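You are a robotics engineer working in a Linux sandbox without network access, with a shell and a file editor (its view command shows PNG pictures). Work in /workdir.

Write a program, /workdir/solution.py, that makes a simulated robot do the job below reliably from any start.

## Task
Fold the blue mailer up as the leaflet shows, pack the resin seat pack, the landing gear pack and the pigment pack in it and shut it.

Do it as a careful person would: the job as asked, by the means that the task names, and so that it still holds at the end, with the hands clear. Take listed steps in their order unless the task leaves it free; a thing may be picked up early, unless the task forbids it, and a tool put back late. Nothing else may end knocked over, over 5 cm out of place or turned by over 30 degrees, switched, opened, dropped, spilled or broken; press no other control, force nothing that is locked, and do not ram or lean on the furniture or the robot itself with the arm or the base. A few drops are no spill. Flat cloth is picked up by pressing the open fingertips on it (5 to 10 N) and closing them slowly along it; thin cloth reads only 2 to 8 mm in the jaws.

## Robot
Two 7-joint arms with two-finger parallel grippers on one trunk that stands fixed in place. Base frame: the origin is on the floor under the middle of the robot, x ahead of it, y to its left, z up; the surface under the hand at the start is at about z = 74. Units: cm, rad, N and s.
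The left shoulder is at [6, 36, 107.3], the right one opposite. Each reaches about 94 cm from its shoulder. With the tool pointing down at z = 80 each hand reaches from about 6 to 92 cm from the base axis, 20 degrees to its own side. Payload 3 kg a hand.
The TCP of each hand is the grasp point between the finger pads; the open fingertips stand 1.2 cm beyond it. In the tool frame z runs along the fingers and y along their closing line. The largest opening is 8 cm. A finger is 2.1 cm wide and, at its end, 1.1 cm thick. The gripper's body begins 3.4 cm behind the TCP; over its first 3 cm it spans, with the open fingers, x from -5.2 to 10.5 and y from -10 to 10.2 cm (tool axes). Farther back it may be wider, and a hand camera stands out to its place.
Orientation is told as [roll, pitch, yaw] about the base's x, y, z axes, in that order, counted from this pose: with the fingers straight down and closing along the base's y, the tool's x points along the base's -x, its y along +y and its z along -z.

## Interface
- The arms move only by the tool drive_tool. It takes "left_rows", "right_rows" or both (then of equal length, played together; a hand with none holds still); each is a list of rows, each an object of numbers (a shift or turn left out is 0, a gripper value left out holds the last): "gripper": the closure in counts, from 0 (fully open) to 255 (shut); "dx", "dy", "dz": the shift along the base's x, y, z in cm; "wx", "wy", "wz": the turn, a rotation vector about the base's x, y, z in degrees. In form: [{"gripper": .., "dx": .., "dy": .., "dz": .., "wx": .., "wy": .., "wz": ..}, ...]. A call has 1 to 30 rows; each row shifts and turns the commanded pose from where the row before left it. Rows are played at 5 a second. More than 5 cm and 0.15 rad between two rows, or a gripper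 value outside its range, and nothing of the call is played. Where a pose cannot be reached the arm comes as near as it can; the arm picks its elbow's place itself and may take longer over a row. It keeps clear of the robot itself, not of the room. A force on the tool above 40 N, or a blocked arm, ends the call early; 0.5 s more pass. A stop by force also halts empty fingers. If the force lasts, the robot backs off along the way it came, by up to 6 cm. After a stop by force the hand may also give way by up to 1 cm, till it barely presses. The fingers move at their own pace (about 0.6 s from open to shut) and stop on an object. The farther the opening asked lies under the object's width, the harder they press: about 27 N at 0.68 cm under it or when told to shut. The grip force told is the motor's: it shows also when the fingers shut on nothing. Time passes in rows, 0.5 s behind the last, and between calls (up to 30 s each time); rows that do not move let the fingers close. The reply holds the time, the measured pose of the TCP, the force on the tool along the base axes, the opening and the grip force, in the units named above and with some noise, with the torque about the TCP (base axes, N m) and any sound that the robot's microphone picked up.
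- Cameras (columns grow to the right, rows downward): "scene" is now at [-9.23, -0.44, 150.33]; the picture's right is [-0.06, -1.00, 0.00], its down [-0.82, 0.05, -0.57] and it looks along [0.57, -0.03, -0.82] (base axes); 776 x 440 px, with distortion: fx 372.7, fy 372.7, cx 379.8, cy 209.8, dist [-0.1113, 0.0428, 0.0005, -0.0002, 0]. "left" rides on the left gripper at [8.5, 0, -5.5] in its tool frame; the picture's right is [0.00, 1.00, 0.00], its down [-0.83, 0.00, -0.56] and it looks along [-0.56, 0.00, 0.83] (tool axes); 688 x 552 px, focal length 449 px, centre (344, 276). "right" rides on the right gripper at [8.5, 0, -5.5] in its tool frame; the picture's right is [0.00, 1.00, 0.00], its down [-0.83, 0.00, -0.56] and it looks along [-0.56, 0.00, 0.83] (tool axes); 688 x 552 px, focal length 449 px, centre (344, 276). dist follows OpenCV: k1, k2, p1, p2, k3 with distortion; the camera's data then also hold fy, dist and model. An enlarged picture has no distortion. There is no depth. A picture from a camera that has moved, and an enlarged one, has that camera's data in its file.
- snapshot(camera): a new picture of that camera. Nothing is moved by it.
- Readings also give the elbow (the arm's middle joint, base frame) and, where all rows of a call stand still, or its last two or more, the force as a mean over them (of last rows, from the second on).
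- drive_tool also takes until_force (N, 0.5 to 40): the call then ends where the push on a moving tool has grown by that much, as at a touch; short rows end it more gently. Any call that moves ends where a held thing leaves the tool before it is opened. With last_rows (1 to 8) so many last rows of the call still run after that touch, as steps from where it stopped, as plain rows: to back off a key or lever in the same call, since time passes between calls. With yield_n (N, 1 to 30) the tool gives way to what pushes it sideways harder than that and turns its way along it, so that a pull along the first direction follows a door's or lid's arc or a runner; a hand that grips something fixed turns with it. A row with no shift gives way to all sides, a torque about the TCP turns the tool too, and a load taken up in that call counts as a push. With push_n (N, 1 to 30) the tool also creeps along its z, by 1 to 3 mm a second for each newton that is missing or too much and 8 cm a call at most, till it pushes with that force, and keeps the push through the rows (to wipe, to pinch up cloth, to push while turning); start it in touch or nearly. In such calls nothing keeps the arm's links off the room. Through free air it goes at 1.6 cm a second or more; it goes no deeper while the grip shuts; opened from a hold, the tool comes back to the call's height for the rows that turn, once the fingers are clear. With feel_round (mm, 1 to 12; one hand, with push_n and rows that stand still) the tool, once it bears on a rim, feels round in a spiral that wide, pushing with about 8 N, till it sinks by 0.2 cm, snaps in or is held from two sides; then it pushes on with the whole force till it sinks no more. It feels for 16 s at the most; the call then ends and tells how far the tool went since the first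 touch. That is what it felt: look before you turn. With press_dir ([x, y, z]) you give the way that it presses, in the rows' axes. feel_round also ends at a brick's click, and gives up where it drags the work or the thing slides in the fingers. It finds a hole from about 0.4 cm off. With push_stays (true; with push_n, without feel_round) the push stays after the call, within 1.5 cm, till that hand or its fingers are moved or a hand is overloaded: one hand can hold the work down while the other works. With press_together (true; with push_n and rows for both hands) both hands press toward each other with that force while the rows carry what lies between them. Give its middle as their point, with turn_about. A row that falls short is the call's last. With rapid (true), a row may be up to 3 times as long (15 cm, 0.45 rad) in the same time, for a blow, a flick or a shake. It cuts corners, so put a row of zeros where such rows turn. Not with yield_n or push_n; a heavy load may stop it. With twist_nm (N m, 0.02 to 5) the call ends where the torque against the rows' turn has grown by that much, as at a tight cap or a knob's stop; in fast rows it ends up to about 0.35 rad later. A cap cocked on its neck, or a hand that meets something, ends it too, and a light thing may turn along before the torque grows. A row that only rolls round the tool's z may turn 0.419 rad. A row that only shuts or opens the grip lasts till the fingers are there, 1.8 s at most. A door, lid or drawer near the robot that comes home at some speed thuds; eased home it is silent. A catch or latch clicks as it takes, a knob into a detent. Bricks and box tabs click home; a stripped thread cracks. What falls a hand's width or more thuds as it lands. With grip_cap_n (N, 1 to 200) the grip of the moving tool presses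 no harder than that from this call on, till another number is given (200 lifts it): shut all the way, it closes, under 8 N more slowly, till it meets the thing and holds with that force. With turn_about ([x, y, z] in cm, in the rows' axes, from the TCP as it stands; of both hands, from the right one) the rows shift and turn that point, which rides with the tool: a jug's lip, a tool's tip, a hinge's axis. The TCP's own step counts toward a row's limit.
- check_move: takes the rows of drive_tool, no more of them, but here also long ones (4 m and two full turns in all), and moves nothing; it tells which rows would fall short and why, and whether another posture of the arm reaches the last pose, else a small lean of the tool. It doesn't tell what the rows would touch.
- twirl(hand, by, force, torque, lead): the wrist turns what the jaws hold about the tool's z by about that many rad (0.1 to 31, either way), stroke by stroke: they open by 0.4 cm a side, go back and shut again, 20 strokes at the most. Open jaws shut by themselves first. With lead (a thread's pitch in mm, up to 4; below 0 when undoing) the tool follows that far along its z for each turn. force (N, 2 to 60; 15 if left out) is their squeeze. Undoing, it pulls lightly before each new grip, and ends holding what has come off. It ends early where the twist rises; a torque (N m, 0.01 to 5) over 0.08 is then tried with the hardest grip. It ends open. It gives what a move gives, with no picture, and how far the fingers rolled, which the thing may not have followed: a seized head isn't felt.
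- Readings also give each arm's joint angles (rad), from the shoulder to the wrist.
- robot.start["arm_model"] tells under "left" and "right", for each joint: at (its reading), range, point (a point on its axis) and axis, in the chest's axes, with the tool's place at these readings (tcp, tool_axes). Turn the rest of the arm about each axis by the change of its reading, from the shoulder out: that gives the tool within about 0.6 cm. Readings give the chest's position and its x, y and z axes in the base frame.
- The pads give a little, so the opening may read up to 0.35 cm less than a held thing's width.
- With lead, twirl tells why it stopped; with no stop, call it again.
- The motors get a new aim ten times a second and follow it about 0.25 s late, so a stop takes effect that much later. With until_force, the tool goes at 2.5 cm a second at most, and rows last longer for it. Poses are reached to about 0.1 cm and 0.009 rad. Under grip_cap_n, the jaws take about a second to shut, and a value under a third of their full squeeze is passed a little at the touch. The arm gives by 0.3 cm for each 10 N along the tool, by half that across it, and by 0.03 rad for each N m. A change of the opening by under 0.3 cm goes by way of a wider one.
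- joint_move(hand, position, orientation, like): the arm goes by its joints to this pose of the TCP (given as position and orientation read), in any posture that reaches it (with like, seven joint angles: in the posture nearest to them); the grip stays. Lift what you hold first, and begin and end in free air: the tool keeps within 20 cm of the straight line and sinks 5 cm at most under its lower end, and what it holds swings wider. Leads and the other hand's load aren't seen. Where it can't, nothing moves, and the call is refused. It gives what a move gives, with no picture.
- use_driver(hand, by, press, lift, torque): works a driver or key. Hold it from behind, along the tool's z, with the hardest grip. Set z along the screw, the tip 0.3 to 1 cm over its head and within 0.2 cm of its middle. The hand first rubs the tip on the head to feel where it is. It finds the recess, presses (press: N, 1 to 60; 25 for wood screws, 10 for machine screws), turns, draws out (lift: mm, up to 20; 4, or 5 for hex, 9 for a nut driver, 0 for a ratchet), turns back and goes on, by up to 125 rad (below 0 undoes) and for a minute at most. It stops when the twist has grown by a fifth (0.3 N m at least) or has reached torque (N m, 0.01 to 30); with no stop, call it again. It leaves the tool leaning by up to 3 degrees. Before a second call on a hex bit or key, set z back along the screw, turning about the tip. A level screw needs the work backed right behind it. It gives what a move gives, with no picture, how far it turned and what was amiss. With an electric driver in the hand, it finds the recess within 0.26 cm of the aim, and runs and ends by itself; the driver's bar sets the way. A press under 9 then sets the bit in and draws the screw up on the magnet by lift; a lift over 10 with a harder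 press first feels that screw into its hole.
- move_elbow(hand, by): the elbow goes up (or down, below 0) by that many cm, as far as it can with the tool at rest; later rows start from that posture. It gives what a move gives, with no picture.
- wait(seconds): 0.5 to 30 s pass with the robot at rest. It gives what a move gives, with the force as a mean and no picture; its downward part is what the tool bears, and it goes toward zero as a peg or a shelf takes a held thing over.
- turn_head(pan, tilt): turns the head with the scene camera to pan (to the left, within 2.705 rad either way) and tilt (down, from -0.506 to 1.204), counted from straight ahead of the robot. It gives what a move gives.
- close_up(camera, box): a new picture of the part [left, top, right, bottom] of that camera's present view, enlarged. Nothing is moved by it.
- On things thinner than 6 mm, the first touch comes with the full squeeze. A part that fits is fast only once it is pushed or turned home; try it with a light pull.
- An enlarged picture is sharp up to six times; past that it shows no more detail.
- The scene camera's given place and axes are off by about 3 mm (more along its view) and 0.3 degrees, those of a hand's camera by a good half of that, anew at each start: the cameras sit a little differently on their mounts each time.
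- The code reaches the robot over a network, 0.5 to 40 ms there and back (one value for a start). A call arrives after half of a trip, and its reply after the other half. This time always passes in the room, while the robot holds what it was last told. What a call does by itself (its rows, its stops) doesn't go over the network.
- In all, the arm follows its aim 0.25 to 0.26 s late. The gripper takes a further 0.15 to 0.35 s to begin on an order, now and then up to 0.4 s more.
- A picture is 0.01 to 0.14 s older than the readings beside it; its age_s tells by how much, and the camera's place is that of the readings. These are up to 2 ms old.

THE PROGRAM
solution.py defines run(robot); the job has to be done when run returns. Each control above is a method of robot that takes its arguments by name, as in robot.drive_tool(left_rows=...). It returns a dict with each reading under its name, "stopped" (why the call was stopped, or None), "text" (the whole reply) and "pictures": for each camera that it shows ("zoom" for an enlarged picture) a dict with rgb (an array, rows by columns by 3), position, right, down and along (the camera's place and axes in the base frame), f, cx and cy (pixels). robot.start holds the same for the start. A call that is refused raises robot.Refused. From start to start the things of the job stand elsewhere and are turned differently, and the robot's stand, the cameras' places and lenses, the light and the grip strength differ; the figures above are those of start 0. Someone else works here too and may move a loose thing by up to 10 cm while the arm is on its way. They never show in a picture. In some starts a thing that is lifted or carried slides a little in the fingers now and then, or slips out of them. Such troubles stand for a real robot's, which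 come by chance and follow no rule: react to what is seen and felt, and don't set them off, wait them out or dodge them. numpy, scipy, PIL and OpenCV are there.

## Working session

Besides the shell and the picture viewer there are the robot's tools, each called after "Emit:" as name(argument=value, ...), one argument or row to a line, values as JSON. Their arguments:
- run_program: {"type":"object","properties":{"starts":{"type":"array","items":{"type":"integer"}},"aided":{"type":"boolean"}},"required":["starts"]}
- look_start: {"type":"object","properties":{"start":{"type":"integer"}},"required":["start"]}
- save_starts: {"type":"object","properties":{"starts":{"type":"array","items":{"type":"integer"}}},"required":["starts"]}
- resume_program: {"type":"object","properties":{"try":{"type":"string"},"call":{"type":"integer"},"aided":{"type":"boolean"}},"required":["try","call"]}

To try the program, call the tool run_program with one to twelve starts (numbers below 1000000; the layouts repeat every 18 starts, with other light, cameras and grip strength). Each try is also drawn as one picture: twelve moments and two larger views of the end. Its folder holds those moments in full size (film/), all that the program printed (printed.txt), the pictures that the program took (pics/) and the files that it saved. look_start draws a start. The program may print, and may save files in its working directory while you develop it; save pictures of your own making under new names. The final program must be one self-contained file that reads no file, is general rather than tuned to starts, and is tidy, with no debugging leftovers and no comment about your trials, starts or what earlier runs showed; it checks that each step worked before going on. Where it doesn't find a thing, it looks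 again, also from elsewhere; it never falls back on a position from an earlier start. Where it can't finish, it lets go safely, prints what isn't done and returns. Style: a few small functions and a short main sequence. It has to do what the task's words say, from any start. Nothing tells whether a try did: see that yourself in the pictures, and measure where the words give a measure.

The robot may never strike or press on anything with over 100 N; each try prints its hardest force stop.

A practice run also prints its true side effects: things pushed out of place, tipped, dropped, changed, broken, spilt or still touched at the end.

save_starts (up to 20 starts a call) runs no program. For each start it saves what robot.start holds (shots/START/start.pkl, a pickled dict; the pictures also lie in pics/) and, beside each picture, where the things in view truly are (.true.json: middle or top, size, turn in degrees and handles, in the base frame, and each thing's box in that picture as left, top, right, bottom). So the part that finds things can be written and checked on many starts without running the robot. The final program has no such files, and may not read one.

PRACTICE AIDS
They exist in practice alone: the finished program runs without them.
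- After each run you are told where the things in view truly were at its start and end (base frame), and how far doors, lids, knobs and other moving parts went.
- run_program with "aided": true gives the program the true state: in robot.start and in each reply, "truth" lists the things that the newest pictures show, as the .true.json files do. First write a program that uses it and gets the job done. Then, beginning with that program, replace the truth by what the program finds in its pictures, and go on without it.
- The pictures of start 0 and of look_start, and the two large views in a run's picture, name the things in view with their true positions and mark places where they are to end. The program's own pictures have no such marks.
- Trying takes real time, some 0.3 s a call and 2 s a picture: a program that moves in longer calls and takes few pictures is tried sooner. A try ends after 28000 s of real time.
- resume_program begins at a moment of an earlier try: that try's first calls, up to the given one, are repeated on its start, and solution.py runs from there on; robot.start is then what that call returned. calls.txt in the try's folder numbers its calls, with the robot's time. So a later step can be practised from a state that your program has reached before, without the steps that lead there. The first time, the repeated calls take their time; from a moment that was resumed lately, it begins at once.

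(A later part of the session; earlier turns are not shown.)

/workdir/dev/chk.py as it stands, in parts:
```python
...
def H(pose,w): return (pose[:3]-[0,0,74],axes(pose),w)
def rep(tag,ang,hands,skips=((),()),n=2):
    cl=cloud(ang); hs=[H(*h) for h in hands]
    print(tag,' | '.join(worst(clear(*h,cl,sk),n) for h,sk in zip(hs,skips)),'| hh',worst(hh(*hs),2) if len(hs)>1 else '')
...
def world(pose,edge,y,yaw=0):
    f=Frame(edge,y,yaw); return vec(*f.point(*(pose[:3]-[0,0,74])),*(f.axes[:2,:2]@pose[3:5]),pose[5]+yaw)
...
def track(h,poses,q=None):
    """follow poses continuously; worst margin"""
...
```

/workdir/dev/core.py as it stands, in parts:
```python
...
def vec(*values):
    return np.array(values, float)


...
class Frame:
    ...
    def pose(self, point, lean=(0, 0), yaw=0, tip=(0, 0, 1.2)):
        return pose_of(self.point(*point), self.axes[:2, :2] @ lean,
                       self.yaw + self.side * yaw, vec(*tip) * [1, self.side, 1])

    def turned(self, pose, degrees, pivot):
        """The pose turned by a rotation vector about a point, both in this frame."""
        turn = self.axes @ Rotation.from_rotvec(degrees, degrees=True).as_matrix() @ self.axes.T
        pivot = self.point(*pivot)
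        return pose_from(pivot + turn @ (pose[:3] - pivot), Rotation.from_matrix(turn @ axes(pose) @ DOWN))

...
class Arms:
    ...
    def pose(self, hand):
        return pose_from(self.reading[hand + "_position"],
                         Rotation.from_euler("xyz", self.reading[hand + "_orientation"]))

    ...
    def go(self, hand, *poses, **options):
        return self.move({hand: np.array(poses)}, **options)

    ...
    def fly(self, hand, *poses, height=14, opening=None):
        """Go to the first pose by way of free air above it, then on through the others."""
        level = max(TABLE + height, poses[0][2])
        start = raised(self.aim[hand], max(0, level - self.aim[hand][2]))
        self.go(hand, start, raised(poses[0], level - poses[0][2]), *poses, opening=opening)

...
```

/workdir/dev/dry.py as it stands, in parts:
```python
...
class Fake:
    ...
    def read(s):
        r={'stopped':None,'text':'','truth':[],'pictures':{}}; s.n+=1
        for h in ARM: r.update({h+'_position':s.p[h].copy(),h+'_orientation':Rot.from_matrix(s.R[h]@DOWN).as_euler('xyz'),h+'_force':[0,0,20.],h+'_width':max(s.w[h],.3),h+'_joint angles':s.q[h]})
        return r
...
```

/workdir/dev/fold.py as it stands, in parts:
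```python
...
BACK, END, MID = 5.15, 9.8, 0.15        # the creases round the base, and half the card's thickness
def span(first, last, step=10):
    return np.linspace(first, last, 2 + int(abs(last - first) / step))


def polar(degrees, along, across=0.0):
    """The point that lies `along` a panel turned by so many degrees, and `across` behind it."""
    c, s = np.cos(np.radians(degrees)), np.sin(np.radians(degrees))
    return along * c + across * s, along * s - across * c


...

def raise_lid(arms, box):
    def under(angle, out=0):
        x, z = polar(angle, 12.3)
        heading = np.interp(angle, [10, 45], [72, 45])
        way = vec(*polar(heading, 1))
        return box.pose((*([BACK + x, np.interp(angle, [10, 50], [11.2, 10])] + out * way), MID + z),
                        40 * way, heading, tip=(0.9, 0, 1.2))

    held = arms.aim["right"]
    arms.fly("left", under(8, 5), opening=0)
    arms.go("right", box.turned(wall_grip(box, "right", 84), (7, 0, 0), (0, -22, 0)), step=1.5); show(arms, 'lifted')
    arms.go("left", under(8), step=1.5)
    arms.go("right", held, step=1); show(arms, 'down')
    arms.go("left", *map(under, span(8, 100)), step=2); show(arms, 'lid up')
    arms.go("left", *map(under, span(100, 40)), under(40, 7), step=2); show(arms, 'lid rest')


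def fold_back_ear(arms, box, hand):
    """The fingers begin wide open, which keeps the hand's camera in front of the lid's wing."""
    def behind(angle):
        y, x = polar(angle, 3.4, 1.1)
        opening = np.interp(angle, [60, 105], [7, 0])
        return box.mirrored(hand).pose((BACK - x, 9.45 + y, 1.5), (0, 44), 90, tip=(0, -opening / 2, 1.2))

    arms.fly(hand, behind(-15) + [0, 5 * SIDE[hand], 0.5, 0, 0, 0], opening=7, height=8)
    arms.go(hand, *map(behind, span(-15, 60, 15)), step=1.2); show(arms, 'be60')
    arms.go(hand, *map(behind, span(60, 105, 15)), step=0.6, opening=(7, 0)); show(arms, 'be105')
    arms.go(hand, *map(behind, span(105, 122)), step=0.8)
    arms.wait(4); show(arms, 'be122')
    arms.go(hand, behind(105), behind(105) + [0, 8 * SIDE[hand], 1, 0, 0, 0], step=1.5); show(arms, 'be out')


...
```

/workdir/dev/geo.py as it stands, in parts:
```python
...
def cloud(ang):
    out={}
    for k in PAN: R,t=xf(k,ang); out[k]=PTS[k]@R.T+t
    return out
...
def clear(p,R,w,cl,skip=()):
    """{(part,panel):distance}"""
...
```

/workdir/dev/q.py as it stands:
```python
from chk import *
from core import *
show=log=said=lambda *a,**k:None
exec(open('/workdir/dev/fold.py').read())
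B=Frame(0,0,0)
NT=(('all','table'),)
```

Emit:
run_program(
  starts=[13],
  aided=true,
)

```text
start 13: the program ran to its end; ended at 177 s after 106 calls; force stops 0; side effects: mailer front is still touched; mailer right front ear is still touched; picture: runs/052_start13/film.png
truly, at the start (base frame, cm): blue mailer middle [53.3, 16.5, 74.1], turned -83.0 degrees; resin seat pack middle [51.8, -32.4, 75.2], turned 169.0 degrees; blue mailer inside top [53.7, 16.5, 74.3], turned -83.0 degrees; landing gear pack middle [52.7, -25.3, 75.2], turned 172.0 degrees; pigment pack middle [53.7, -18.2, 75.2], turned 175.0 degrees; spares tray middle [52.7, -25.3, 74.4], turned 172.0 degrees; blue mailer left outer wall middle [51.7, 29.1, 74.1], turned to -0.0 degrees (shut 90.0, open 0.0); blue mailer front wall middle [45.4, 15.4, 74.1], turned to 0.0 degrees (shut 90.0, open 0.0); blue mailer left front ear middle [44.0, 27.1, 74.1], turned to -0.0 degrees (shut 90.0, open 0.0); blue mailer left wall top middle [51.3, 32.3, 74.1], turned to -0.0 degrees (shut 90.0, open 0.0); blue mailer left back ear middle [59.7, 29.1, 74.1], turned to 0.0 degrees (shut 90.0, open 0.0); blue mailer back wall middle [61.3, 17.5, 74.1], turned to -0.0 degrees (shut 90.0, open 0.0); blue mailer left inner wall middle [50.9, 35.5, 74.1], turned to -0.0 degrees (shut 90.0, open 0.0); blue mailer right inner wall middle [55.8, -2.5, 74.1], turned to -0.0 degrees (shut 90.0, open 0.0); blue mailer right front ear middle [47.0, 3.8, 74.1], turned to -0.0 degrees (shut 90.0, open 0.0); blue mailer right outer wall middle [55.0, 3.8, 74.1], turned to -0.0 degrees (shut 90.0, open 0.0)
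truly, at the end (base frame, cm): blue mailer middle [47.9, 27.6, 74.2], turned -88.0 degrees; resin seat pack middle [51.8, -32.4, 75.2], turned 169.0 degrees; blue mailer inside top [48.3, 27.6, 74.3], turned -88.0 degrees; landing gear pack middle [52.7, -25.3, 75.2], turned 172.0 degrees; pigment pack middle [53.7, -18.2, 75.2], turned 175.0 degrees; blue mailer right front ear middle [43.0, 20.2, 76.9], turned to 172.0 degrees (shut 90.0, open 0.0); blue mailer front wall middle [42.4, 27.4, 77.0], turned to 84.5 degrees (shut 90.0, open 0.0); blue mailer right outer wall middle [48.3, 14.8, 74.2], turned to 0.7 degrees (shut 90.0, open 0.0); blue mailer right wall top middle [48.4, 11.6, 74.2], turned to 0.3 degrees (shut 90.0, open 0.0); blue mailer left lid wing middle [62.0, 38.7, 78.8], turned to 23.6 degrees (shut 90.0, open 0.0); blue mailer lid middle [62.8, 28.1, 78.1], turned to 25.4 degrees (shut 90.0, open 0.0); blue mailer right inner wall middle [48.5, 8.5, 74.3], turned to 0.1 degrees (shut 90.0, open 0.0); blue mailer tuck flap middle [68.9, 28.3, 82.5], turned to 1.3 degrees (shut 90.0, open 0.0); blue mailer right back ear middle [56.1, 16.1, 74.7], turned to 1.2 degrees (shut 90.0, open 0.0); blue mailer back wall middle [55.9, 27.9, 74.7], turned to 10.1 degrees (shut 90.0, open 0.0); blue mailer left back ear middle [55.3, 39.6, 74.7], turned to 1.3 degrees (shut 90.0, open 0.0)
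truly, parts that move: blue mailer left outer wall turns from 90 (shut) to 0 (open) degrees: -0 at the start, -0 to 0.8 on the way, 0.8 at the end; blue mailer front wall turns from 90 (shut) to 0 (open) degrees: 0 at the start, 0 to 143.5 on the way, 84.5 at the end; blue mailer left front ear turns from 90 (shut) to 0 (open) degrees: -0 at the start, -19.7 to 172 on the way, 103.4 at the end; blue mailer left wall top turns from 90 (shut) to 0 (open) degrees: -0 at the start, -0 to -0 on the way, 0 at the end; blue mailer left back ear turns from 90 (shut) to 0 (open) degrees: 0 at the start, 0 to 1.4 on the way, 1.3 at the end; blue mailer back wall turns from 90 (shut) to 0 (open) degrees: -0 at the start, -0.1 to 10.1 on the way, 10.1 at the end; blue mailer left inner wall turns from 90 (shut) to 0 (open) degrees: -0 at the start, -0 to -0 on the way, 0 at the end; blue mailer right inner wall turns from 90 (shut) to 0 (open) degrees: -0 at the start, -0 to 0.1 on the way, 0.1 at the end
```

```bash
cd /workdir; d=$(ls -d runs/*|tail -1); echo $d; cat $d/log.txt | tail -n +16
```

```text
runs/052_start13
79 ears | F=85 Lfe=104 Rfe=172 | [48.0, 27.5, 74.2] -89.0 0 FL [ 0.  0. -1.] FR [-1. -3. 15.] w 5.00 0.66 L j4 0.18
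82 lifted | F=81 Lfe=104 Rfe=172 | [47.8, 27.2, 76.4] -88.0 6 FL [ 0.  1. -1.] FR [ 1.  0. -1.] w 0.00 0.66
85 down | F=88 Lw=35 Rfe=172 lid=2 | [48.1, 27.4, 74.4] -90.0 3 FL [ 0.  1. -1.] FR [-0. -2. 12.] w 0.00 0.67
87 lid up | F=86 Lfe=104 Lw=32 Rfe=172 | [48.5, 26.8, 74.2] -94.0 0 FL [2. 7. 4.] FR [-2. -5. 14.] w 0.00 0.79
89 lid rest | B=10 F=85 Lfe=104 Lw=24 Rfe=172 | [48.0, 27.4, 74.2] -89.0 0 FL [-1.  0.  0.] FR [-0. -2. 12.] w 0.00 0.66
92 at flap | B=10 F=85 Lfe=104 Lw=24 Rfe=172 lid=25 | [47.9, 27.5, 74.2] -89.0 0 FL [-0. -0.  0.] FR [-1. -2. 12.] w 7.93 0.65
94 flap | B=10 F=85 Lfe=104 Lw=24 Rfe=172 lid=25 | [47.9, 27.5, 74.2] -89.0 0 FL [ 0. -1.  0.] FR [-2. -2. 12.] w 0.01 0.65
106 FAILED the left hand found nothing to bear on
106 ["left joints allow a turn about the tool's z of: [4.363, -1.222]"] [0.524, 0.726, -0.894, 1.998, 1.333, 1.794, 0.733] [0.824, 0.757, 0.188, 1.953, 0.279, 0.056, -0.934] [57.98 33.62 88.72  8.65 62.45 99.41] [ 42.8   19.99  77.54  -6.1  -22.83  91.3 ] [1. 0. 0.] [-1.4 -1.  12.4]
```

```bash
cd /workdir/dev; cat > /tmp/a.py <<'E'
import sys; sys.path.insert(0,'/workdir/dev')
from q import *
def under(angle,out=0,az=45,yaw=45,lean=40,al=18.0,y=6.2):
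    x,z=polar(angle,al); d=vec(np.cos(np.radians(az)),np.sin(np.radians(az)))
    return B.pose((BACK+x,y+out,MID+z),lean=lean*d,yaw=yaw,tip=(.9,0,1.2))
def touchB(p):
    for b in np.arange(125,-1,-1.):
        d=clear(*H(p,0),{'flap':cloud({'back':b})['flap']})
        if min(d['fp','flap'],d['fm','flap'])<0: return b
    return 0
for az,yaw,lean,b0,roll in ((80,65,38,6,7),(75,60,35,6,7),(80,55,32,7,8),(72,68,40,5,6)):
    print('az',az,yaw,lean)
    u=lambda b,o=0: under(b,o,az,yaw,lean)
    for out in (6,3,1.5): rep(' out%d'%out,{},[(B.turned(u(b0,out),(-roll,0,0),(0,-22,0)),0)],[NT])
    for b in (b0,30):
        t=touchB(u(b)); rep(' b%d->%d'%(b,t),{'back':t},[(u(b),0)],[(('f','flap'),)],3)
    for x in (45,55,57): print(x,track('left',[world(p,x,27) for p in [u(b0,5)]+[u(b) for b in (b0,30,100)]]))
E
python3 /tmp/a.py; cat top.py | head -40
```

```text
az 80 65 38
 out6 fp/wingL 2.3 body/wingL 2.4 | hh 
 out3 body/wingL 0.6 fm/flap 1.3 | hh 
 out1 body/wingL -0.4 fm/flap 0.2 | hh 
 b6->15 body/wingL -0.7 fp/lid 0.5 body/flap 0.7 | hh 
 b30->37 body/flap 1.0 body/wingL 1.3 fp/lid 1.3 | hh 
45 0.88(j2,q6 1.1) 0.90(j2,q6 1.0) 1.10(j2,q6 1.1) 0.54(j4,q6 1.0)
55 0.55(j2,q6 1.3) 0.59(j2,q6 1.2) 0.82(j2,q6 1.2) 0.87(j4,q6 1.1)
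57 0.41(j2,q6 1.4) 0.48(j2,q6 1.3) 0.75(j2,q6 1.3) 0.94(j4,q6 1.1)
az 75 60 35
 out6 fp/wingL 2.5 body/wingL 2.5 | hh 
 out3 body/wingL 0.9 fm/flap 1.0 | hh 
 out1 fm/flap -0.0 body/wingL 0.0 | hh 
 b6->16 body/wingL -0.3 body/flap 0.4 fp/lid 0.7 | hh 
 b30->37 body/flap 1.0 fp/lid 1.4 body/wingL 2.0 | hh 
45 0.87(j2,q6 1.1) 0.90(j2,q6 1.0) 1.10(j2,q6 1.1) 0.55(j4,q6 1.0)
55 0.52(j2,q6 1.3) 0.57(j2,q6 1.3) 0.81(j2,q6 1.3) 0.89(j4,q6 1.1)
57 0.35(j2,q6 1.4) 0.44(j2,q6 1.3) 0.72(j2,q6 1.3) 0.96(j4,q6 1.1)
az 80 55 32
 out6 body/wingL 2.5 fp/wingL 2.9 | hh 
 out3 body/wingL 0.5 fm/flap 0.9 | hh 
 out1 body/wingL -0.3 fm/flap -0.1 | hh 
 b7->18 body/wingL -0.5 body/flap 0.1 fp/lid 0.8 | hh 
 b30->38 body/flap 0.8 fp/lid 1.3 body/wingL 1.8 | hh 
45 0.92(j2,q6 1.0) 0.94(j2,q6 0.9) 1.13(j2,q6 1.0) 0.51(j4,q6 0.9)
55 0.61(j2,q6 1.2) 0.64(j2,q6 1.1) 0.86(j2,q6 1.2) 0.84(j4,q6 1.0)
57 0.50(j2,q6 1.3) 0.55(j2,q6 1.2) 0.78(j2,q6 1.2) 0.91(j4,q6 1.0)
az 72 68 40
 out6 fp/wingL 2.3 body/wingL 3.0 | hh 
 out3 body/wingL 1.2 fm/flap 1.3 | hh 
 out1 fm/flap 0.2 body/wingL 0.3 | hh 
 b5->13 body/wingL -0.1 fp/table 0.5 fm/table 0.6 | hh 
 b30->38 body/flap 0.9 fp/lid 1.6 body/wingL 1.6 | hh 
45 0.81(j2,q6 1.2) 0.84(j2,q6 1.2) 1.05(j2,q6 1.2) 0.60(j4,q6 1.1)
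55 0.38(j2,q6 1.5) 0.46(j2,q6 1.4) 0.74(j2,q6 1.4) 0.94(j4,q6 1.2)
57 !2 0.40(j2,q6 1.4) !0 0.23(j2,q6 1.5) 0.56(j2,q6 1.3) 0.99(j4,q6 1.1)
import sys; sys.path.insert(0,'/workdir/dev')
from view import *
import glob
ims=[]
for s in range(18):
    p=load(glob.glob('/workdir/shots/%d/pics/*scene.png'%s)[0])
    im=rect(p,[110,70,74],[0,-1,0],[-1,0,0],(0,130),(0,105),2.4,False).copy()
    for x in range(10,110,10): cv2.line(im,(0,int((110-x)*2.4)),(8,int((110-x)*2.4)),(255,255,0)); cv2.putText(im,str(x),(8,int((110-x)*2.4)+3),0,.3,(255,0,0))
    cv2.line(im,(168,0),(168,252),(255,255,0)); cv2.putText(im,str(s),(280,20),0,.6,(255,255,0),2)
    ims.append(im)
ims+= [ims[0]*0]*2
Image.fromarray(np.vstack([np.hstack(ims[i:i+5]) for i in range(0,20,5)])).save('/workdir/pics/s.png')
```

```bash
cd /workdir; python3 - <<'E'
s=open('dev/fold.py').read()
a=s.index('def raise_lid'); b=s.index('def fold_back_ear')
s=s[:a]+'''def raise_lid(arms, box):
    def under(angle, y=6.2):
        x, z = polar(angle, 18.0)
        return box.pose((BACK + x, y, MID + z), (9, 35), 62, tip=(0.9, 0, 1.2))

    held = arms.aim["right"]
    arms.fly("left", under(6, 11), opening=0)
    arms.go("right", box.turned(held, (7.5, 0, 0), (0, -22, 0)), step=1.5); show(arms, 'lifted')
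    arms.go("left", under(6), step=1.5)
    arms.go("right", held, step=1); show(arms, 'down')
    arms.go("left", *map(under, span(6, 100)), step=2); show(arms, 'lid up')
    arms.go("left", *map(under, span(100, 42)), under(42, 14), step=2); show(arms, 'lid rest')


'''+s[b:]
open('dev/fold.py','w').write(s)
E
dev/mk.sh dev/core.py dev/dbg.py dev/fold.py dev/m9.py; python3 dev/dry.py | grep -v front_wall | tail -30
```

```text
main:397/fold_front_ear:299 lj 0.1 j4;
calls 87 time 154
```

Emit:
run_program(
  starts=[13],
  aided=true,
)

```text
start 13: the program ran to its end; ended at 201 s after 123 calls; force stops 0; side effects: mailer flap is still touched; mailer right back ear is still touched; mailer right side is still touched; picture: runs/053_start13/film.png
truly, at the start (base frame, cm): blue mailer middle [53.3, 16.5, 74.1], turned -83.0 degrees; resin seat pack middle [51.8, -32.4, 75.2], turned 169.0 degrees; blue mailer inside top [53.7, 16.5, 74.3], turned -83.0 degrees; landing gear pack middle [52.7, -25.3, 75.2], turned 172.0 degrees; pigment pack middle [53.7, -18.2, 75.2], turned 175.0 degrees; spares tray middle [52.7, -25.3, 74.4], turned 172.0 degrees; blue mailer left outer wall middle [51.7, 29.1, 74.1], turned to -0.0 degrees (shut 90.0, open 0.0); blue mailer front wall middle [45.4, 15.4, 74.1], turned to 0.0 degrees (shut 90.0, open 0.0); blue mailer left front ear middle [44.0, 27.1, 74.1], turned to -0.0 degrees (shut 90.0, open 0.0); blue mailer left wall top middle [51.3, 32.3, 74.1], turned to -0.0 degrees (shut 90.0, open 0.0); blue mailer left back ear middle [59.7, 29.1, 74.1], turned to 0.0 degrees (shut 90.0, open 0.0); blue mailer back wall middle [61.3, 17.5, 74.1], turned to -0.0 degrees (shut 90.0, open 0.0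); blue mailer left inner wall middle [50.9, 35.5, 74.1], turned to -0.0 degrees (shut 90.0, open 0.0); blue mailer right inner wall middle [55.8, -2.5, 74.1], turned to -0.0 degrees (shut 90.0, open 0.0); blue mailer right front ear middle [47.0, 3.8, 74.1], turned to -0.0 degrees (shut 90.0, open 0.0); blue mailer right outer wall middle [55.0, 3.8, 74.1], turned to -0.0 degrees (shut 90.0, open 0.0)
truly, at the end (base frame, cm): blue mailer middle [44.0, 24.4, 75.2], turned -89.0 degrees; resin seat pack middle [51.8, -32.4, 75.2], turned 169.0 degrees; blue mailer inside top [44.4, 24.5, 75.3], turned -89.0 degrees; landing gear pack middle [52.7, -25.3, 75.2], turned 172.0 degrees; pigment pack middle [53.7, -18.2, 75.2], turned 175.0 degrees; blue mailer right back ear middle [49.4, 13.1, 79.0], turned to 1.8 degrees (shut 90.0, open 0.0); blue mailer right wall top middle [44.3, 8.5, 76.3], turned to 0.6 degrees (shut 90.0, open 0.0); blue mailer right outer wall middle [44.2, 11.7, 76.2], turned to -2.9 degrees (shut 90.0, open 0.0); blue mailer tuck flap middle [53.7, 26.2, 92.5], turned to 24.4 degrees (shut 90.0, open 0.0); blue mailer right inner wall middle [44.4, 5.4, 76.5], turned to 0.4 degrees (shut 90.0, open 0.0); blue mailer left lid wing middle [51.3, 36.3, 84.5], turned to 0.3 degrees (shut 90.0, open 0.0); blue mailer lid middle [51.5, 25.5, 85.4], turned to -23.2 degrees (shut 90.0, open 0.0); blue mailer right lid wing middle [51.8, 14.7, 86.4], turned to -2.5 degrees (shut 90.0, open 0.0); blue mailer right front ear middle [40.9, 15.7, 79.0], turned to 103.1 degrees (shut 90.0, open 0.0); blue mailer back wall middle [49.2, 24.8, 78.1], turned to 87.7 degrees (shut 90.0, open 0.0); blue mailer left back ear middle [49.0, 36.5, 76.9], turned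 to 0.4 degrees (shut 90.0, open 0.0)
truly, parts that move: blue mailer left outer wall turns from 90 (shut) to 0 (open) degrees: -0 at the start, -0 to 0.2 on the way, 0.2 at the end; blue mailer front wall turns from 90 (shut) to 0 (open) degrees: 0 at the start, 0 to 142.7 on the way, 84.2 at the end; blue mailer left front ear turns from 90 (shut) to 0 (open) degrees: -0 at the start, -17.6 to 172 on the way, 103.3 at the end; blue mailer left wall top turns from 90 (shut) to 0 (open) degrees: -0 at the start, -0 to -0 on the way, -0 at the end; blue mailer left back ear turns from 90 (shut) to 0 (open) degrees: 0 at the start, 0 to 0.4 on the way, 0.4 at the end; blue mailer back wall turns from 90 (shut) to 0 (open) degrees: -0 at the start, -0.1 to 88.4 on the way, 87.7 at the end; blue mailer left inner wall turns from 90 (shut) to 0 (open) degrees: -0 at the start, -0 to -0 on the way, -0 at the end; blue mailer right inner wall turns from 90 (shut) to 0 (open) degrees: -0 at the start, -0 to 0.5 on the way, 0.4 at the end
```

```bash
cd /workdir; d=$(ls -d runs/*|tail -1); echo $d; cat $d/log.txt | tail -n +16
```

```text
runs/053_start13
85 lifted | F=83 Lfe=104 Rfe=172 Ro=2 | [47.8, 27.2, 76.0] -88.0 6 FL [-0.  1. -0.] FR [-0.  1. -0.] w 0.02 0.63
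88 down | B=3 F=89 Rfe=172 lid=3 | [48.2, 26.9, 74.4] -93.0 3 FL [3. 3. 0.] FR [-5. -7. 12.] w 0.02 0.73
90 lid up | B=76 F=93 Rbe=2 Rfe=172 Ro=3 Rw=-10 lid=22 | [47.4, 27.4, 75.3] -87.0 10 FL [ 8. 12.  6.] FR [-11. -12.  16.] w 0.02 0.65
92 lid rest | B=35 F=85 Lfe=104 Rfe=172 | [47.9, 27.4, 74.2] -89.0 0 FL [-1. -1. -1.] FR [-2. -2. 11.] w 0.02 0.65
95 at flap | B=35 F=85 Rfe=172 lid=7 | [47.9, 27.4, 74.2] -89.0 0 FL [-0. -0. -0.] FR [-2. -2. 11.] w 7.97 0.65
97 flap | B=44 F=85 Rfe=172 lid=8 | [47.9, 27.4, 74.2] -89.0 1 FL [ 2. -0. -0.] FR [-2. -0. 10.] w 0.26 0.65
100 b75 | B=64 F=85 Rfe=172 lid=13 tuck flap=-2 | [47.9, 27.4, 74.1] -89.0 0 FL [ 3. -2.  6.] FR [-1. -1. 11.] w 0.25 0.65
103 aside | B=62 F=86 Lfe=103 Rfe=104 lid=12 | [46.6, 29.0, 74.3] -93.0 1 FL [3. 6. 2.] FR [-0. -9.  6.] w 0.26 4.98
105 upright | B=65 F=93 Lfe=103 Rfe=104 lid=17 tuck flap=-6 | [48.2, 28.9, 74.2] -94.0 0 FL [4. 9. 8.] FR [-8. -8.  6.] w 0.33 5.06
108 left wall | B=57 F=84 Lfe=103 Rfe=103 lid=12 tuck flap=4 | [46.0, 27.9, 74.4] -90.0 2 FL [0. 1. 1.] FR [-0. -0. -1.] w 0.23 4.96
114 b90 | B=64 F=84 Lfe=103 Rfe=103 lid=19 tuck flap=7 | [44.6, 27.7, 74.1] -90.0 0 FL [ 2. -0.  8.] FR [-0. -0. -1.] w 0.23 4.96
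117 be60 | B=62 Rfe=103 Rw=-2 lid=17 tuck flap=11 | [43.7, 27.7, 74.2] -90.0 0 FL [ 1. -1.  1.] FR [ 1.  0. -0.] w 0.23 6.94
119 be105 | B=88 Rfe=103 Rw=-2 lid=-17 tuck flap=19 | [44.8, 28.8, 74.2] -92.0 0 FL [-0. 14. 11.] FR [ -2. -15.  -1.] w 0.21 0.28
122 be122 | B=88 Rfe=103 Rw=-2 lid=-18 tuck flap=19 | [45.0, 29.4, 74.3] -91.0 1 FL [ 1. 21. 15.] FR [ -3. -24.  -0.] w 0.21 0.25
123 FAILED the right hand fell short of its pose [-0.5  1.6  0.6  1.  -1.   0.4]
123 ["right joints allow a turn about the tool's z of: [1.222, -4.363]"] [0.693, 0.494, -1.004, 2.269, 1.339, 1.627, 0.482] [0.424, 0.721, 0.377, 1.953, 1.569, 0.367, 0.74] [53.57 32.14 91.49  0.1  62.51 90.33] [ 49.36  10.15  77.97   1.01 -44.97 -89.63] [ -0.6 -23.5   8.4] [ 3.  28.8  8.1]
```

```bash
cd /workdir; cat dev/m3.py; echo ------; cat dev/m8.py | head -60; grep -l "back" runs/03[3-9]*/log.txt | head; cat runs/034*/log.txt | tail -20
```

```text
def main(arms):
    box = true_box(arms)
    arms.rise('left', 22)
    arms.go('right', arms.aim['right'] + [-2, 0, 2, 0, 0, 0])
    arms.fly('right', box.pose((0, -19.3, 1.8), lean=(0, -12), yaw=90), opening=6, height=14); arms.touch_down('right'); arms.bear('right', 25); show(arms, 'held')
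    def lid(a, r=19.0, y=2):
        t = np.radians(a); lean = np.interp(a, [60, 120], [0, 24])
        if a < 80: return box.pose((5.15 + 20.85 * np.cos(t), y, .15 + 20.85 * np.sin(t)), lean=(lean, 0), tip=(.9, 0, -.8))
        return box.pose((5.15 + r * np.cos(t) + .15 * np.sin(t), y, .15 + r * np.sin(t) - .15 * np.cos(t)), lean=(lean, 0), tip=(.9, 0, 1.2))
    def sweep(a, b): arms.go('left', *[lid(c) for c in np.linspace(a, b, 2 + int(abs(a - b) / 8))], step=2, still=2)
    arms.fly('left', lid(20) + [2.5, 0, 0, 0, 0, 0], opening=0, height=20); show(arms, 'behind')
    last = 20
    for a in (45, 90, 133):
        sweep(last, a); show(arms, 'lid%d' % a); last = a
    for hold in (0, 5, 25, 30):
        arms.go('left', lid(133, 5.0), step=2, still=2); show(arms, 'slid')
        arms.bear('left', 18); show(arms, 'pressed')
        if hold: arms.call('wait', seconds=hold)
        arms.go('left', lid(133, 5), lid(133), step=2); sweep(133, 65); show(arms, 'rest after %d' % hold)
        if hold < 30: sweep(65, 133)
    arms.go('left', lid(65) + [1, 0, 4, 0, 0, 0]); show(arms, 'done')
------
def ear(box, end, a, z):
    t = np.radians(a); r, d = 3.4, 1.2
    x = 5.15 + (0.4 if end > 0 else 0) - r * np.sin(t) + d * np.cos(t)
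    return box.pose((end * x, 9.45 + r * np.cos(t) + d * np.sin(t), z), lean=(0, 44), yaw=90)
def hold(box, a): return box.pitched(box.pose((-5.15, -5.5, 3.1), lean=(0, -22), yaw=90), a - 90, -5.15, .15)
def main(arms):
    box = true_box(arms)
    arms.rise('right', 10)
    arms.fly('right', hold(box, 83), opening=5, height=12); arms.grip('right', 0); show(arms, 'pinched')
    new = Frame(47, 16, 0)
    arms.go('right', raised(hold(box, 80), 1), raised(hold(new, 80), 1), hold(new, 88), step=1.5); box = new; show(arms, 'moved')
    arms.touch_down('right'); arms.bear('right', 15); show(arms, 'held'); log(arms.aim['right'] - hold(box, 88))
    for end, z, top in ((-1, 2.4, 140), (1, 1.4, 132)):
        first = ear(box, end, 0, z) + [end * (1.2 if end < 0 else 1.8), 0, 0, 0, 0, 0]
        arms.fly('left', first + [0, 4.5, 0, 0, 0, 0], opening=0, height=7); arms.go('left', first); show(arms, 'at')
        last = 0
        for a in (45, 90, top):
            arms.go('left', *[ear(box, end, b, z) for b in np.linspace(last, a, 4)], step=1.2, still=2); show(arms, 'ear%d' % a); last = a
        arms.call('wait', seconds=10)
        arms.go('left', ear(box, end, 110, z), ear(box, end, 90, z), ear(box, end, 90, z) + [0, 7, 0, 0, 0, 0], step=1); show(arms, 'out')
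runs/037_start13/log.txt
runs/039_start13/log.txt
8 held | B=28 F=83 Lfe=-10 Rfe=-10 | [47.0, 15.4, 74.2] -83.0 0 FL [-0. -1. -0.] FR [-4. -3. 21.] w 0.01 5.98
10 behind | B=26 F=83 Rfe=-10 | [46.8, 15.4, 74.2] -83.0 0 FL [5. 2. 2.] FR [-4. -4. 22.] w 0.01 5.98
12 lid45 | B=42 F=83 Rfe=-10 | [46.2, 15.2, 74.2] -81.0 0 FL [ 0.  0. -0.] FR [-5. -3. 20.] w 0.01 5.96
14 lid90 | B=83 Rfe=-10 lid=7 | [46.2, 15.2, 74.2] -81.0 0 FL [0. 1. 0.] FR [-6. -4. 22.] w 0.01 5.97
16 lid133 | B=128 F=83 Rfe=-10 lid=7 | [46.2, 15.2, 74.1] -81.0 0 FL [-0.  0.  0.] FR [-5. -3. 21.] w 0.01 5.97
18 slid | B=134 F=83 Rfe=-10 | [46.2, 15.2, 74.1] -82.0 0 FL [1. 0. 4.] FR [-5. -3. 21.] w 0.01 5.96
24 pressed | B=118 F=83 Rfe=-10 lid=2 | [44.0, 14.8, 74.1] -76.0 0 FL [1. 0. 3.] FR [-0. -0.  1.] w 0.01 6.00
27 rest after 0 | B=70 F=83 Rfe=-10 | [38.4, 12.3, 74.1] -60.0 0 FL [-1. -0.  0.] FR [-2.  0.  2.] w 0.01 6.00
30 slid | B=85 Rfe=-10 lid=-2 tuck flap=-133 | [35.9, 10.6, 74.1] -56.0 0 FL [1. 1. 4.] FR [-1. -0.  2.] w 0.01 6.02
31 FAILED the left hand found nothing to bear on
31 ["left joints allow a turn about the tool's z of: [4.712, -2.269]"] [0.202, 0.55, 0.14, 2.159, 0.147, 0.82, 0.339] [0.248, 0.602, 0.33, 2.262, 0.04, 0.223, -1.222] [50.09 17.46 76.49 23.83  2.92  6.99] [ 49.87  -4.17  75.7    1.52 -11.88  97.29] [-1.5 -0.1 -0.6] [-0.3  0.1  1.3]
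```

```bash
cd /workdir; cat dev/m2.py | head -40; cat runs/016*/log.txt | head -20; echo; cat runs/029*/log.txt | tail -14; cat runs/030*/log.txt | tail -14; cat dev/m5.py dev/m6.py
```

```text
def main(arms):
    edge = 39.3
    arms.rise('right', 6)
    box = true_box(arms)
    def front(a):
        t=np.radians(a); y=np.interp(a,[0,50,90],[-5,-6,-7]); ly=np.interp(a,[0,50,130],[0,-5,-20]); lx=np.interp(a,[90,130,160],[-35,-30,-20])
        r,d=(5.8,1.4) if a<55 else (4.4,0)
        return box.pose((-5.15-r*np.cos(t)-.15*np.sin(t),y,.15+r*np.sin(t)-.15*np.cos(t)),lean=(lx,ly),yaw=90,tip=(0,4,1.2-d))
    arms.fly('right', front(0) + [-2, 0, -.5, 0, 0, 0], opening=8, height=7); arms.go('right', raised(front(0), -.5), step=1); show(arms, 'under')
    arms.fly('left', box.pose((2, 3, 1.8), lean=(20, 15)), opening=0, height=16); arms.touch_down('left'); arms.bear('left', 28); show(arms, 'held')
    last = 0
    for a in (15, 40, 90, 130, 145, 155, 70, 165, 70):
        arms.go('right', *[front(b) for b in np.linspace(last, a, 2 + int(abs(a - last) / 10))[1:]], step=.8, still=2); show(arms, 'front%d' % a); last = a
    arms.rise('left', 16); show(arms, 'free')
6 held | F=-2 | [45.6, 16.8, 74.2] -90.0 0 FL [1. 0. 0.] FR [-2. -6. 18.] w 0.01 7.99
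6 -0.5759999999999934
8 rock5 | F=-8 | [45.7, 17.0, 74.3] -90.0 1 FL [ 0.  0. -0.] FR [1. 0. 5.] w 0.01 8.00
10 rock10 | F=-8 | [45.6, 17.0, 74.9] -90.0 6 FL [0. 0. 2.] FR [-1. -0.  7.] w 0.01 8.00
10 {'name': 'blue mailer back wall', 'centre': [53.6, 17.0, 75.7], 'moves': 'turns', 'axis': [0.0, -1.0, 0.0], 'pivot': [50.7, 17.0, 75.4], 'now': -0.0, 'shut_open': [90.0, 0.0]}
13 under | F=-7 | [45.3, 16.3, 74.9] -94.0 6 FL [2. 2. 1.] FR [-3. -1.  6.] w 0.01 8.00
15 flat | B=7 lid=5 | [45.4, 16.3, 74.2] -94.0 0 FL [ 3.  2. -0.] FR [-7. -4. 17.] w 0.01 7.91
17 lid20 | B=15 lid=11 | [45.4, 16.3, 74.2] -94.0 0 FL [ 2.  1. -1.] FR [-6. -4. 15.] w 0.01 7.91
19 lid45 | B=42 F=-2 lid=11 | [45.6, 16.2, 74.2] -95.0 0 FL [ 0.  2. -3.] FR [-3. -3. 15.] w 0.01 7.95
21 lid70 | B=71 F=-2 lid=9 | [45.8, 16.1, 74.2] -97.0 0 FL [ 2.  4. -4.] FR [ 2. -6. 15.] w 0.01 8.03
23 lid85 | B=86 F=-3 lid=9 | [45.8, 16.1, 74.4] -97.0 1 FL [ 3.  6. -4.] FR [-2. -8. 19.] w 0.01 8.03
25 done | B=34 F=-2 | [45.8, 16.1, 74.2] -97.0 0 FL [ 0. -1.  0.] FR [ 2. -6. 16.] w 0.01 8.03

32 roll2.8 | B=63 F=71 Lbe=93 Lfe=94 Li=91 Lo=90 Lt=53 Rfe=-11 lid=4 | [45.7, 15.9, 74.1] -89.0 0 FL [-0.  3.  6.] FR [ 0. -1. 15.] w 3.29 0.27
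34 roll1.9 | B=63 F=72 Lbe=91 Lfe=91 Li=106 Lo=90 Lt=48 Rfe=-11 lid=4 | [45.7, 15.9, 74.1] -89.0 0 FL [ 2.  2. 10.] FR [-2. -1. 19.] w 2.76 0.27
36 roll1.8 | B=63 F=72 Lbe=89 Lfe=89 Li=113 Lo=90 Lt=47 Rfe=-11 lid=4 | [45.7, 15.9, 74.1] -89.0 0 FL [1. 0. 7.] FR [ 1. -2. 16.] w 2.22 0.27
37 time: 179.2
left_position: [45.42, 24.86, 77.36]
left_orientation: [-0.009, -0.001, 0.009]
left_force: [-1.0, -3.4, 8.1]
left_mean force: [-0.45, -4.2, 8.3]
left_ft_torque: [-0.27, -0.15, 0.26]
left_width: 1.97
left_gripper_force: 27.1
left_joint angles: [0.436, 0.33, -0.106, 2.651, 0.267, 0.162, 0.
38 shut | B=63 F=72 Lbe=90 Lfe=89 Li=115 Lo=90 Lt=48 Rfe=-10 lid=4 | [45.7, 15.9, 74.1] -89.0 0 FL [-1. -3.  8.] FR [-3.  1. 20.] w 1.97 0.27
41 free | B=63 F=72 Lbe=66 Lfe=72 Li=65 Lo=50 Lt=31 Rfe=-10 lid=4 | [45.7, 15.9, 74.2] -89.0 0 FL [-0. -0. -0.] FR [-1.  0. 15.] w 3.98 0.27
3 upright | B=63 F=91 Lbe=87 Lfe=89 Li=6 Lo=85 Lt=6 Lw=28 Rfe=-13 | [45.7, 15.9, 74.2] -89.0 0 FL [1. 1. 0.] FR [-2.  2. 19.] w 0.01 0.27
5 turned | B=63 F=91 Lbe=86 Lfe=89 Li=5 Lo=84 Lt=6 Rfe=-12 lid=3 | [45.7, 15.8, 74.2] -89.0 0 FL [0. 0. 1.] FR [-1.  2. 18.] w 0.01 0.27
7 opened | B=63 F=91 Lbe=87 Lfe=89 Li=5 Lo=85 Lt=5 Lw=28 Rfe=-12 | [45.8, 15.8, 74.2] -89.0 0 FL [0. 0. 1.] FR [-2.  2. 18.] w 4.49 0.27
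9 over110 | B=63 F=91 Lbe=90 Lfe=90 Li=10 Lo=90 Lt=12 Lw=28 Rfe=-12 lid=3 | [45.8, 15.8, 74.2] -89.0 1 FL [ 0.  2. -2.] FR [ 0. -1. 18.] w 4.41 0.27
11 over135 | B=63 F=91 Lbe=91 Lfe=90 Li=13 Lo=90 Lt=33 Rfe=-12 lid=3 | [45.8, 15.8, 74.2] -90.0 0 FL [-0.  2.  1.] FR [-1.  0. 19.] w 4.46 0.27
13 over160 | B=63 F=90 Lbe=92 Lfe=90 Li=27 Lo=90 Lt=46 Rfe=-12 lid=3 | [45.8, 15.8, 74.2] -90.0 0 FL [1. 2. 2.] FR [ 1.  0. 15.] w 4.44 0.27
15 roll6.2 | B=63 F=90 Lbe=94 Lfe=90 Li=30 Lo=90 Lt=61 Rfe=-12 lid=4 | [45.8, 15.8, 74.1] -90.0 0 FL [-0.  1.  2.] FR [ 1.  1. 17.] w 4.45 0.27
17 roll4.5 | B=63 F=90 Lbe=90 Lfe=89 Li=57 Lo=88 Lt=68 Rfe=-12 lid=4 | [45.8, 15.8, 74.1] -90.0 0 FL [-2. -0.  3.] FR [-1.  0. 19.] w 3.95 0.27
19 roll2.8 | B=63 F=90 Lbe=88 Lfe=89 Li=86 Lo=88 Lt=62 Rfe=-12 lid=4 | [45.8, 15.8, 74.2] -89.0 0 FL [-1. -2.  1.] FR [-1.  0. 18.] w 3.22 0.27
21 roll1.9 | B=63 F=90 Lbe=89 Lfe=89 Li=101 Lo=89 Lt=58 Rfe=-12 lid=4 | [45.8, 15.8, 74.1] -89.0 0 FL [-0. -4.  5.] FR [ 1.  1. 16.] w 2.57 0.27
23 roll1.8 | B=63 F=91 Lbe=89 Lfe=89 Li=110 Lo=89 Lt=55 Rfe=-11 lid=4 | [45.7, 15.9, 74.2] -89.0 0 FL [-1. -8.  3.] FR [ 1.  4. 16.] w 2.00 0.27
24 ["left joints allow a turn about the tool's z of: [4.712, -2.618]"]
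25 shut | B=64 F=91 Lbe=90 Lfe=90 Li=124 Lo=90 Lt=47 Rfe=-11 lid=4 | [45.7, 15.9, 74.1] -89.0 0 FL [-1. -6.  2.] FR [ 2.  7. 14.] w 1.43 0.27
28 free | B=64 F=91 Lbe=66 Lfe=87 Li=67 Lo=49 Lt=35 Rfe=-11 lid=4 | [45.7, 15.9, 74.2] -89.0 0 FL [-0.  0.  0.] FR [ 2.  2. 17.] w 3.94 0.27
def main(arms):
    box = true_box(arms)
    hold = box.pitched(arms.aim['right'], -18, -5.15, .15); arms.go('right', hold, step=1); show(arms, 'leant')
    def side(a, x=-3):
        t = np.radians(a); r, d = (12.0, 1.6) if a < 46 else (10.4, 0)
        return box.pose((x, 9.8 + r * np.cos(t) + .15 * np.sin(t), .15 + r * np.sin(t) - .15 * np.cos(t)), lean=(0, 44), yaw=90, tip=(.9, 0, 1.2 - d))
    arms.fly('left', side(14.5) + [0, 4, 0, 0, 0, 0], height=6)
    arms.go('right', raised(hold, 6.2), step=1.5); show(arms, 'lifted')
    arms.go('left', side(14.5), step=1.5); show(arms, 'under')
    arms.go('right', hold, step=1); show(arms, 'down')
    last = 14.5
    for a in (30, 60, 88):
        arms.go('left', *[side(b) for b in np.linspace(last, a, 4)[1:]], step=1.2, still=2); show(arms, 'side%d' % a); last = a
    def inner(y, z, w, lean, x=-.5, back=0): return box.pose((x, y, z), lean=(0, lean), tip=(0, -w / 2 - back, 1.2))
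    arms.go('left', inner(10.3, 10.2, 0, 20, back=1.1), step=1.5); show(arms, 'turned')
    arms.go('left', inner(10.3, 10.2, 4.5, 20, back=1.1), step=1, opening=4.5); show(arms, 'opened')
    for b in (110, 135, 160):
        t = np.radians(b); arms.go('left', inner(9.7 + 4.1 * np.cos(t), 6.15 + 4.1 * np.sin(t), 4.5, 18, back=1.1), step=.8, still=2); show(arms, 'over%d' % b)
    for y, z, w, lean in ((6.6, 6.2, 4.5, 15), (6.6, 4.5, 4, 6), (7, 2.8, 3.2, 0), (7.6, 1.9, 2.5, 0), (8.4, 1.8, 1.6, 0)):
        arms.go('left', inner(y, z, w, lean), step=.6, still=2, opening=w); show(arms, 'roll%s' % z)
    arms.go('left', inner(8.95, 1.8, 1, 0), step=.6, still=4, opening=0); log(arms.reading['text'][:300]); show(arms, 'shut')
    arms.grip('left', 4); arms.rise('left', 14); show(arms, 'free')
def main(arms):
    box = true_box(arms)
    hold = box.pitched(arms.aim['right'], 19, -5.15, .15); arms.go('right', hold, step=1); arms.bear('right', 18); show(arms, 'upright')
    def inner(y, z, w, lean, x=-.5, back=0): return box.pose((x, y, z), lean=(0, lean), tip=(0, -w / 2 - back, 1.2))
    arms.go('left', inner(10.3, 10.2, 0, 20, back=1.1), step=1.5); show(arms, 'turned')
    arms.go('left', inner(10.3, 10.2, 4.5, 20, back=1.1), step=1, opening=4.5); show(arms, 'opened')
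    for b in (110, 135, 160):
        t = np.radians(b); arms.go('left', inner(9.7 + 4.1 * np.cos(t), 6.15 + 4.1 * np.sin(t), 4.5, 18, back=1.1), step=.8, still=2); show(arms, 'over%d' % b)
    for y, z, w, lean in ((6.6, 6.2, 4.5, 15), (6.6, 4.5, 4, 6), (7, 2.8, 3.2, 0), (7.6, 1.9, 2.5, 0), (8.4, 1.8, 1.6, 0)):
        arms.go('left', inner(y, z, w, lean), step=.6, still=2, opening=w); show(arms, 'roll%s' % z)
    arms.go('left', inner(8.95, 1.8, 1, 0), step=.6, still=4, opening=0); log([l for l in arms.reading['text'].split('\n') if not l.startswith(('left_','right_','time','chest','head','truth'))]); show(arms, 'shut')
    arms.grip('left', 4); arms.rise('left', 14); show(arms, 'free')
```

```bash
cd /workdir; grep -l rock dev/*.py; cat dev/m1.py | tail -22; cat dev/m4.py
```

```text
dev/m1.py
def main(arms):
    edge = 39.3
    box = true_box(arms)
    e = edge - box.origin[0]
    def rock(a, z=0.3): return box.pose((e, -2, z), lean=(-a, 0), yaw=90, tip=(0, -e - 5.35, 1.2))
    arms.fly('right', rock(0, 1.5), opening=8); arms.touch_down('right'); arms.bear('right', 20); show(arms, 'held')
    z = arms.aim['right'][2] - 1.2 - TABLE; log(z)
    arms.go('right', rock(0, z + .3), rock(5, z + .3), step=1); show(arms, 'rock5')
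    arms.go('right', rock(10, z + .3), step=1); show(arms, 'rock10')
    log(TRUTH.get('blue mailer back wall'))
    def lid(a, y=6.3, r=17.3, back=0): 
        a = np.radians(a)
        return box.pose((5.15 + r * np.cos(a), y, .15 + r * np.sin(a)), lean=(0, 40), yaw=90, tip=(.9, 0, 1.2))
    arms.fly('left', lid(9, 10.5), opening=0); arms.go('left', lid(9), step=1); show(arms, 'under')
    arms.go('right', rock(0, z + .3), rock(0, z), step=1); show(arms, 'flat')
    last = 9
    for a in (20, 45, 70, 85):
        arms.go('left', *[lid(b) for b in np.linspace(last, a, 6)[1:]], step=1.5); show(arms, 'lid%d' % a); last = a
    arms.go('left', *[lid(b) for b in np.linspace(last, 30, 6)[1:]], lid(30, 12), step=2); show(arms, 'done')
def ear(box, end, a, z):
    t = np.radians(a); r, d = 3.4, 1.2
    x = 5.15 + (0.5 if end > 0 else 0) - r * np.sin(t) + d * np.cos(t)
    return box.pose((end * x, 9.45 + r * np.cos(t) + d * np.sin(t), z), lean=(0, 44), yaw=90)
def main(arms):
    box = true_box(arms)
    arms.rise('right', 10)
    pin = box.pose((-5.6, -6, 2.9), lean=(0, -22), yaw=90)
    arms.fly('right', pin, opening=5, height=12); arms.grip('right', 0); show(arms, 'pinched')
    box = Frame(*box.point(-.45, 0, 0)[:2], box.yaw)
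    arms.touch_down('right'); arms.bear('right', 20); show(arms, 'held'); log(box.local(arms.pose('right')[:3]))
    for end, z, top in ((-1, 2.4, 135), (1, 1.4, 125)):
        first = ear(box, end, 0, z) + [end * (1.2 if end < 0 else 2.8), 0, 0, 0, 0, 0]
        arms.fly('left', first + [0, 4.5, 0, 0, 0, 0], opening=0, height=7); arms.go('left', first); show(arms, 'at')
        last = 0
        for a in (45, 90, top):
            arms.go('left', *[ear(box, end, b, z) for b in np.linspace(last, a, 4)], step=1.2, still=2); show(arms, 'ear%d' % a); last = a
        arms.go('left', ear(box, end, 90, z) + [0, 7, 0, 0, 0, 0], step=2); show(arms, 'out')
```

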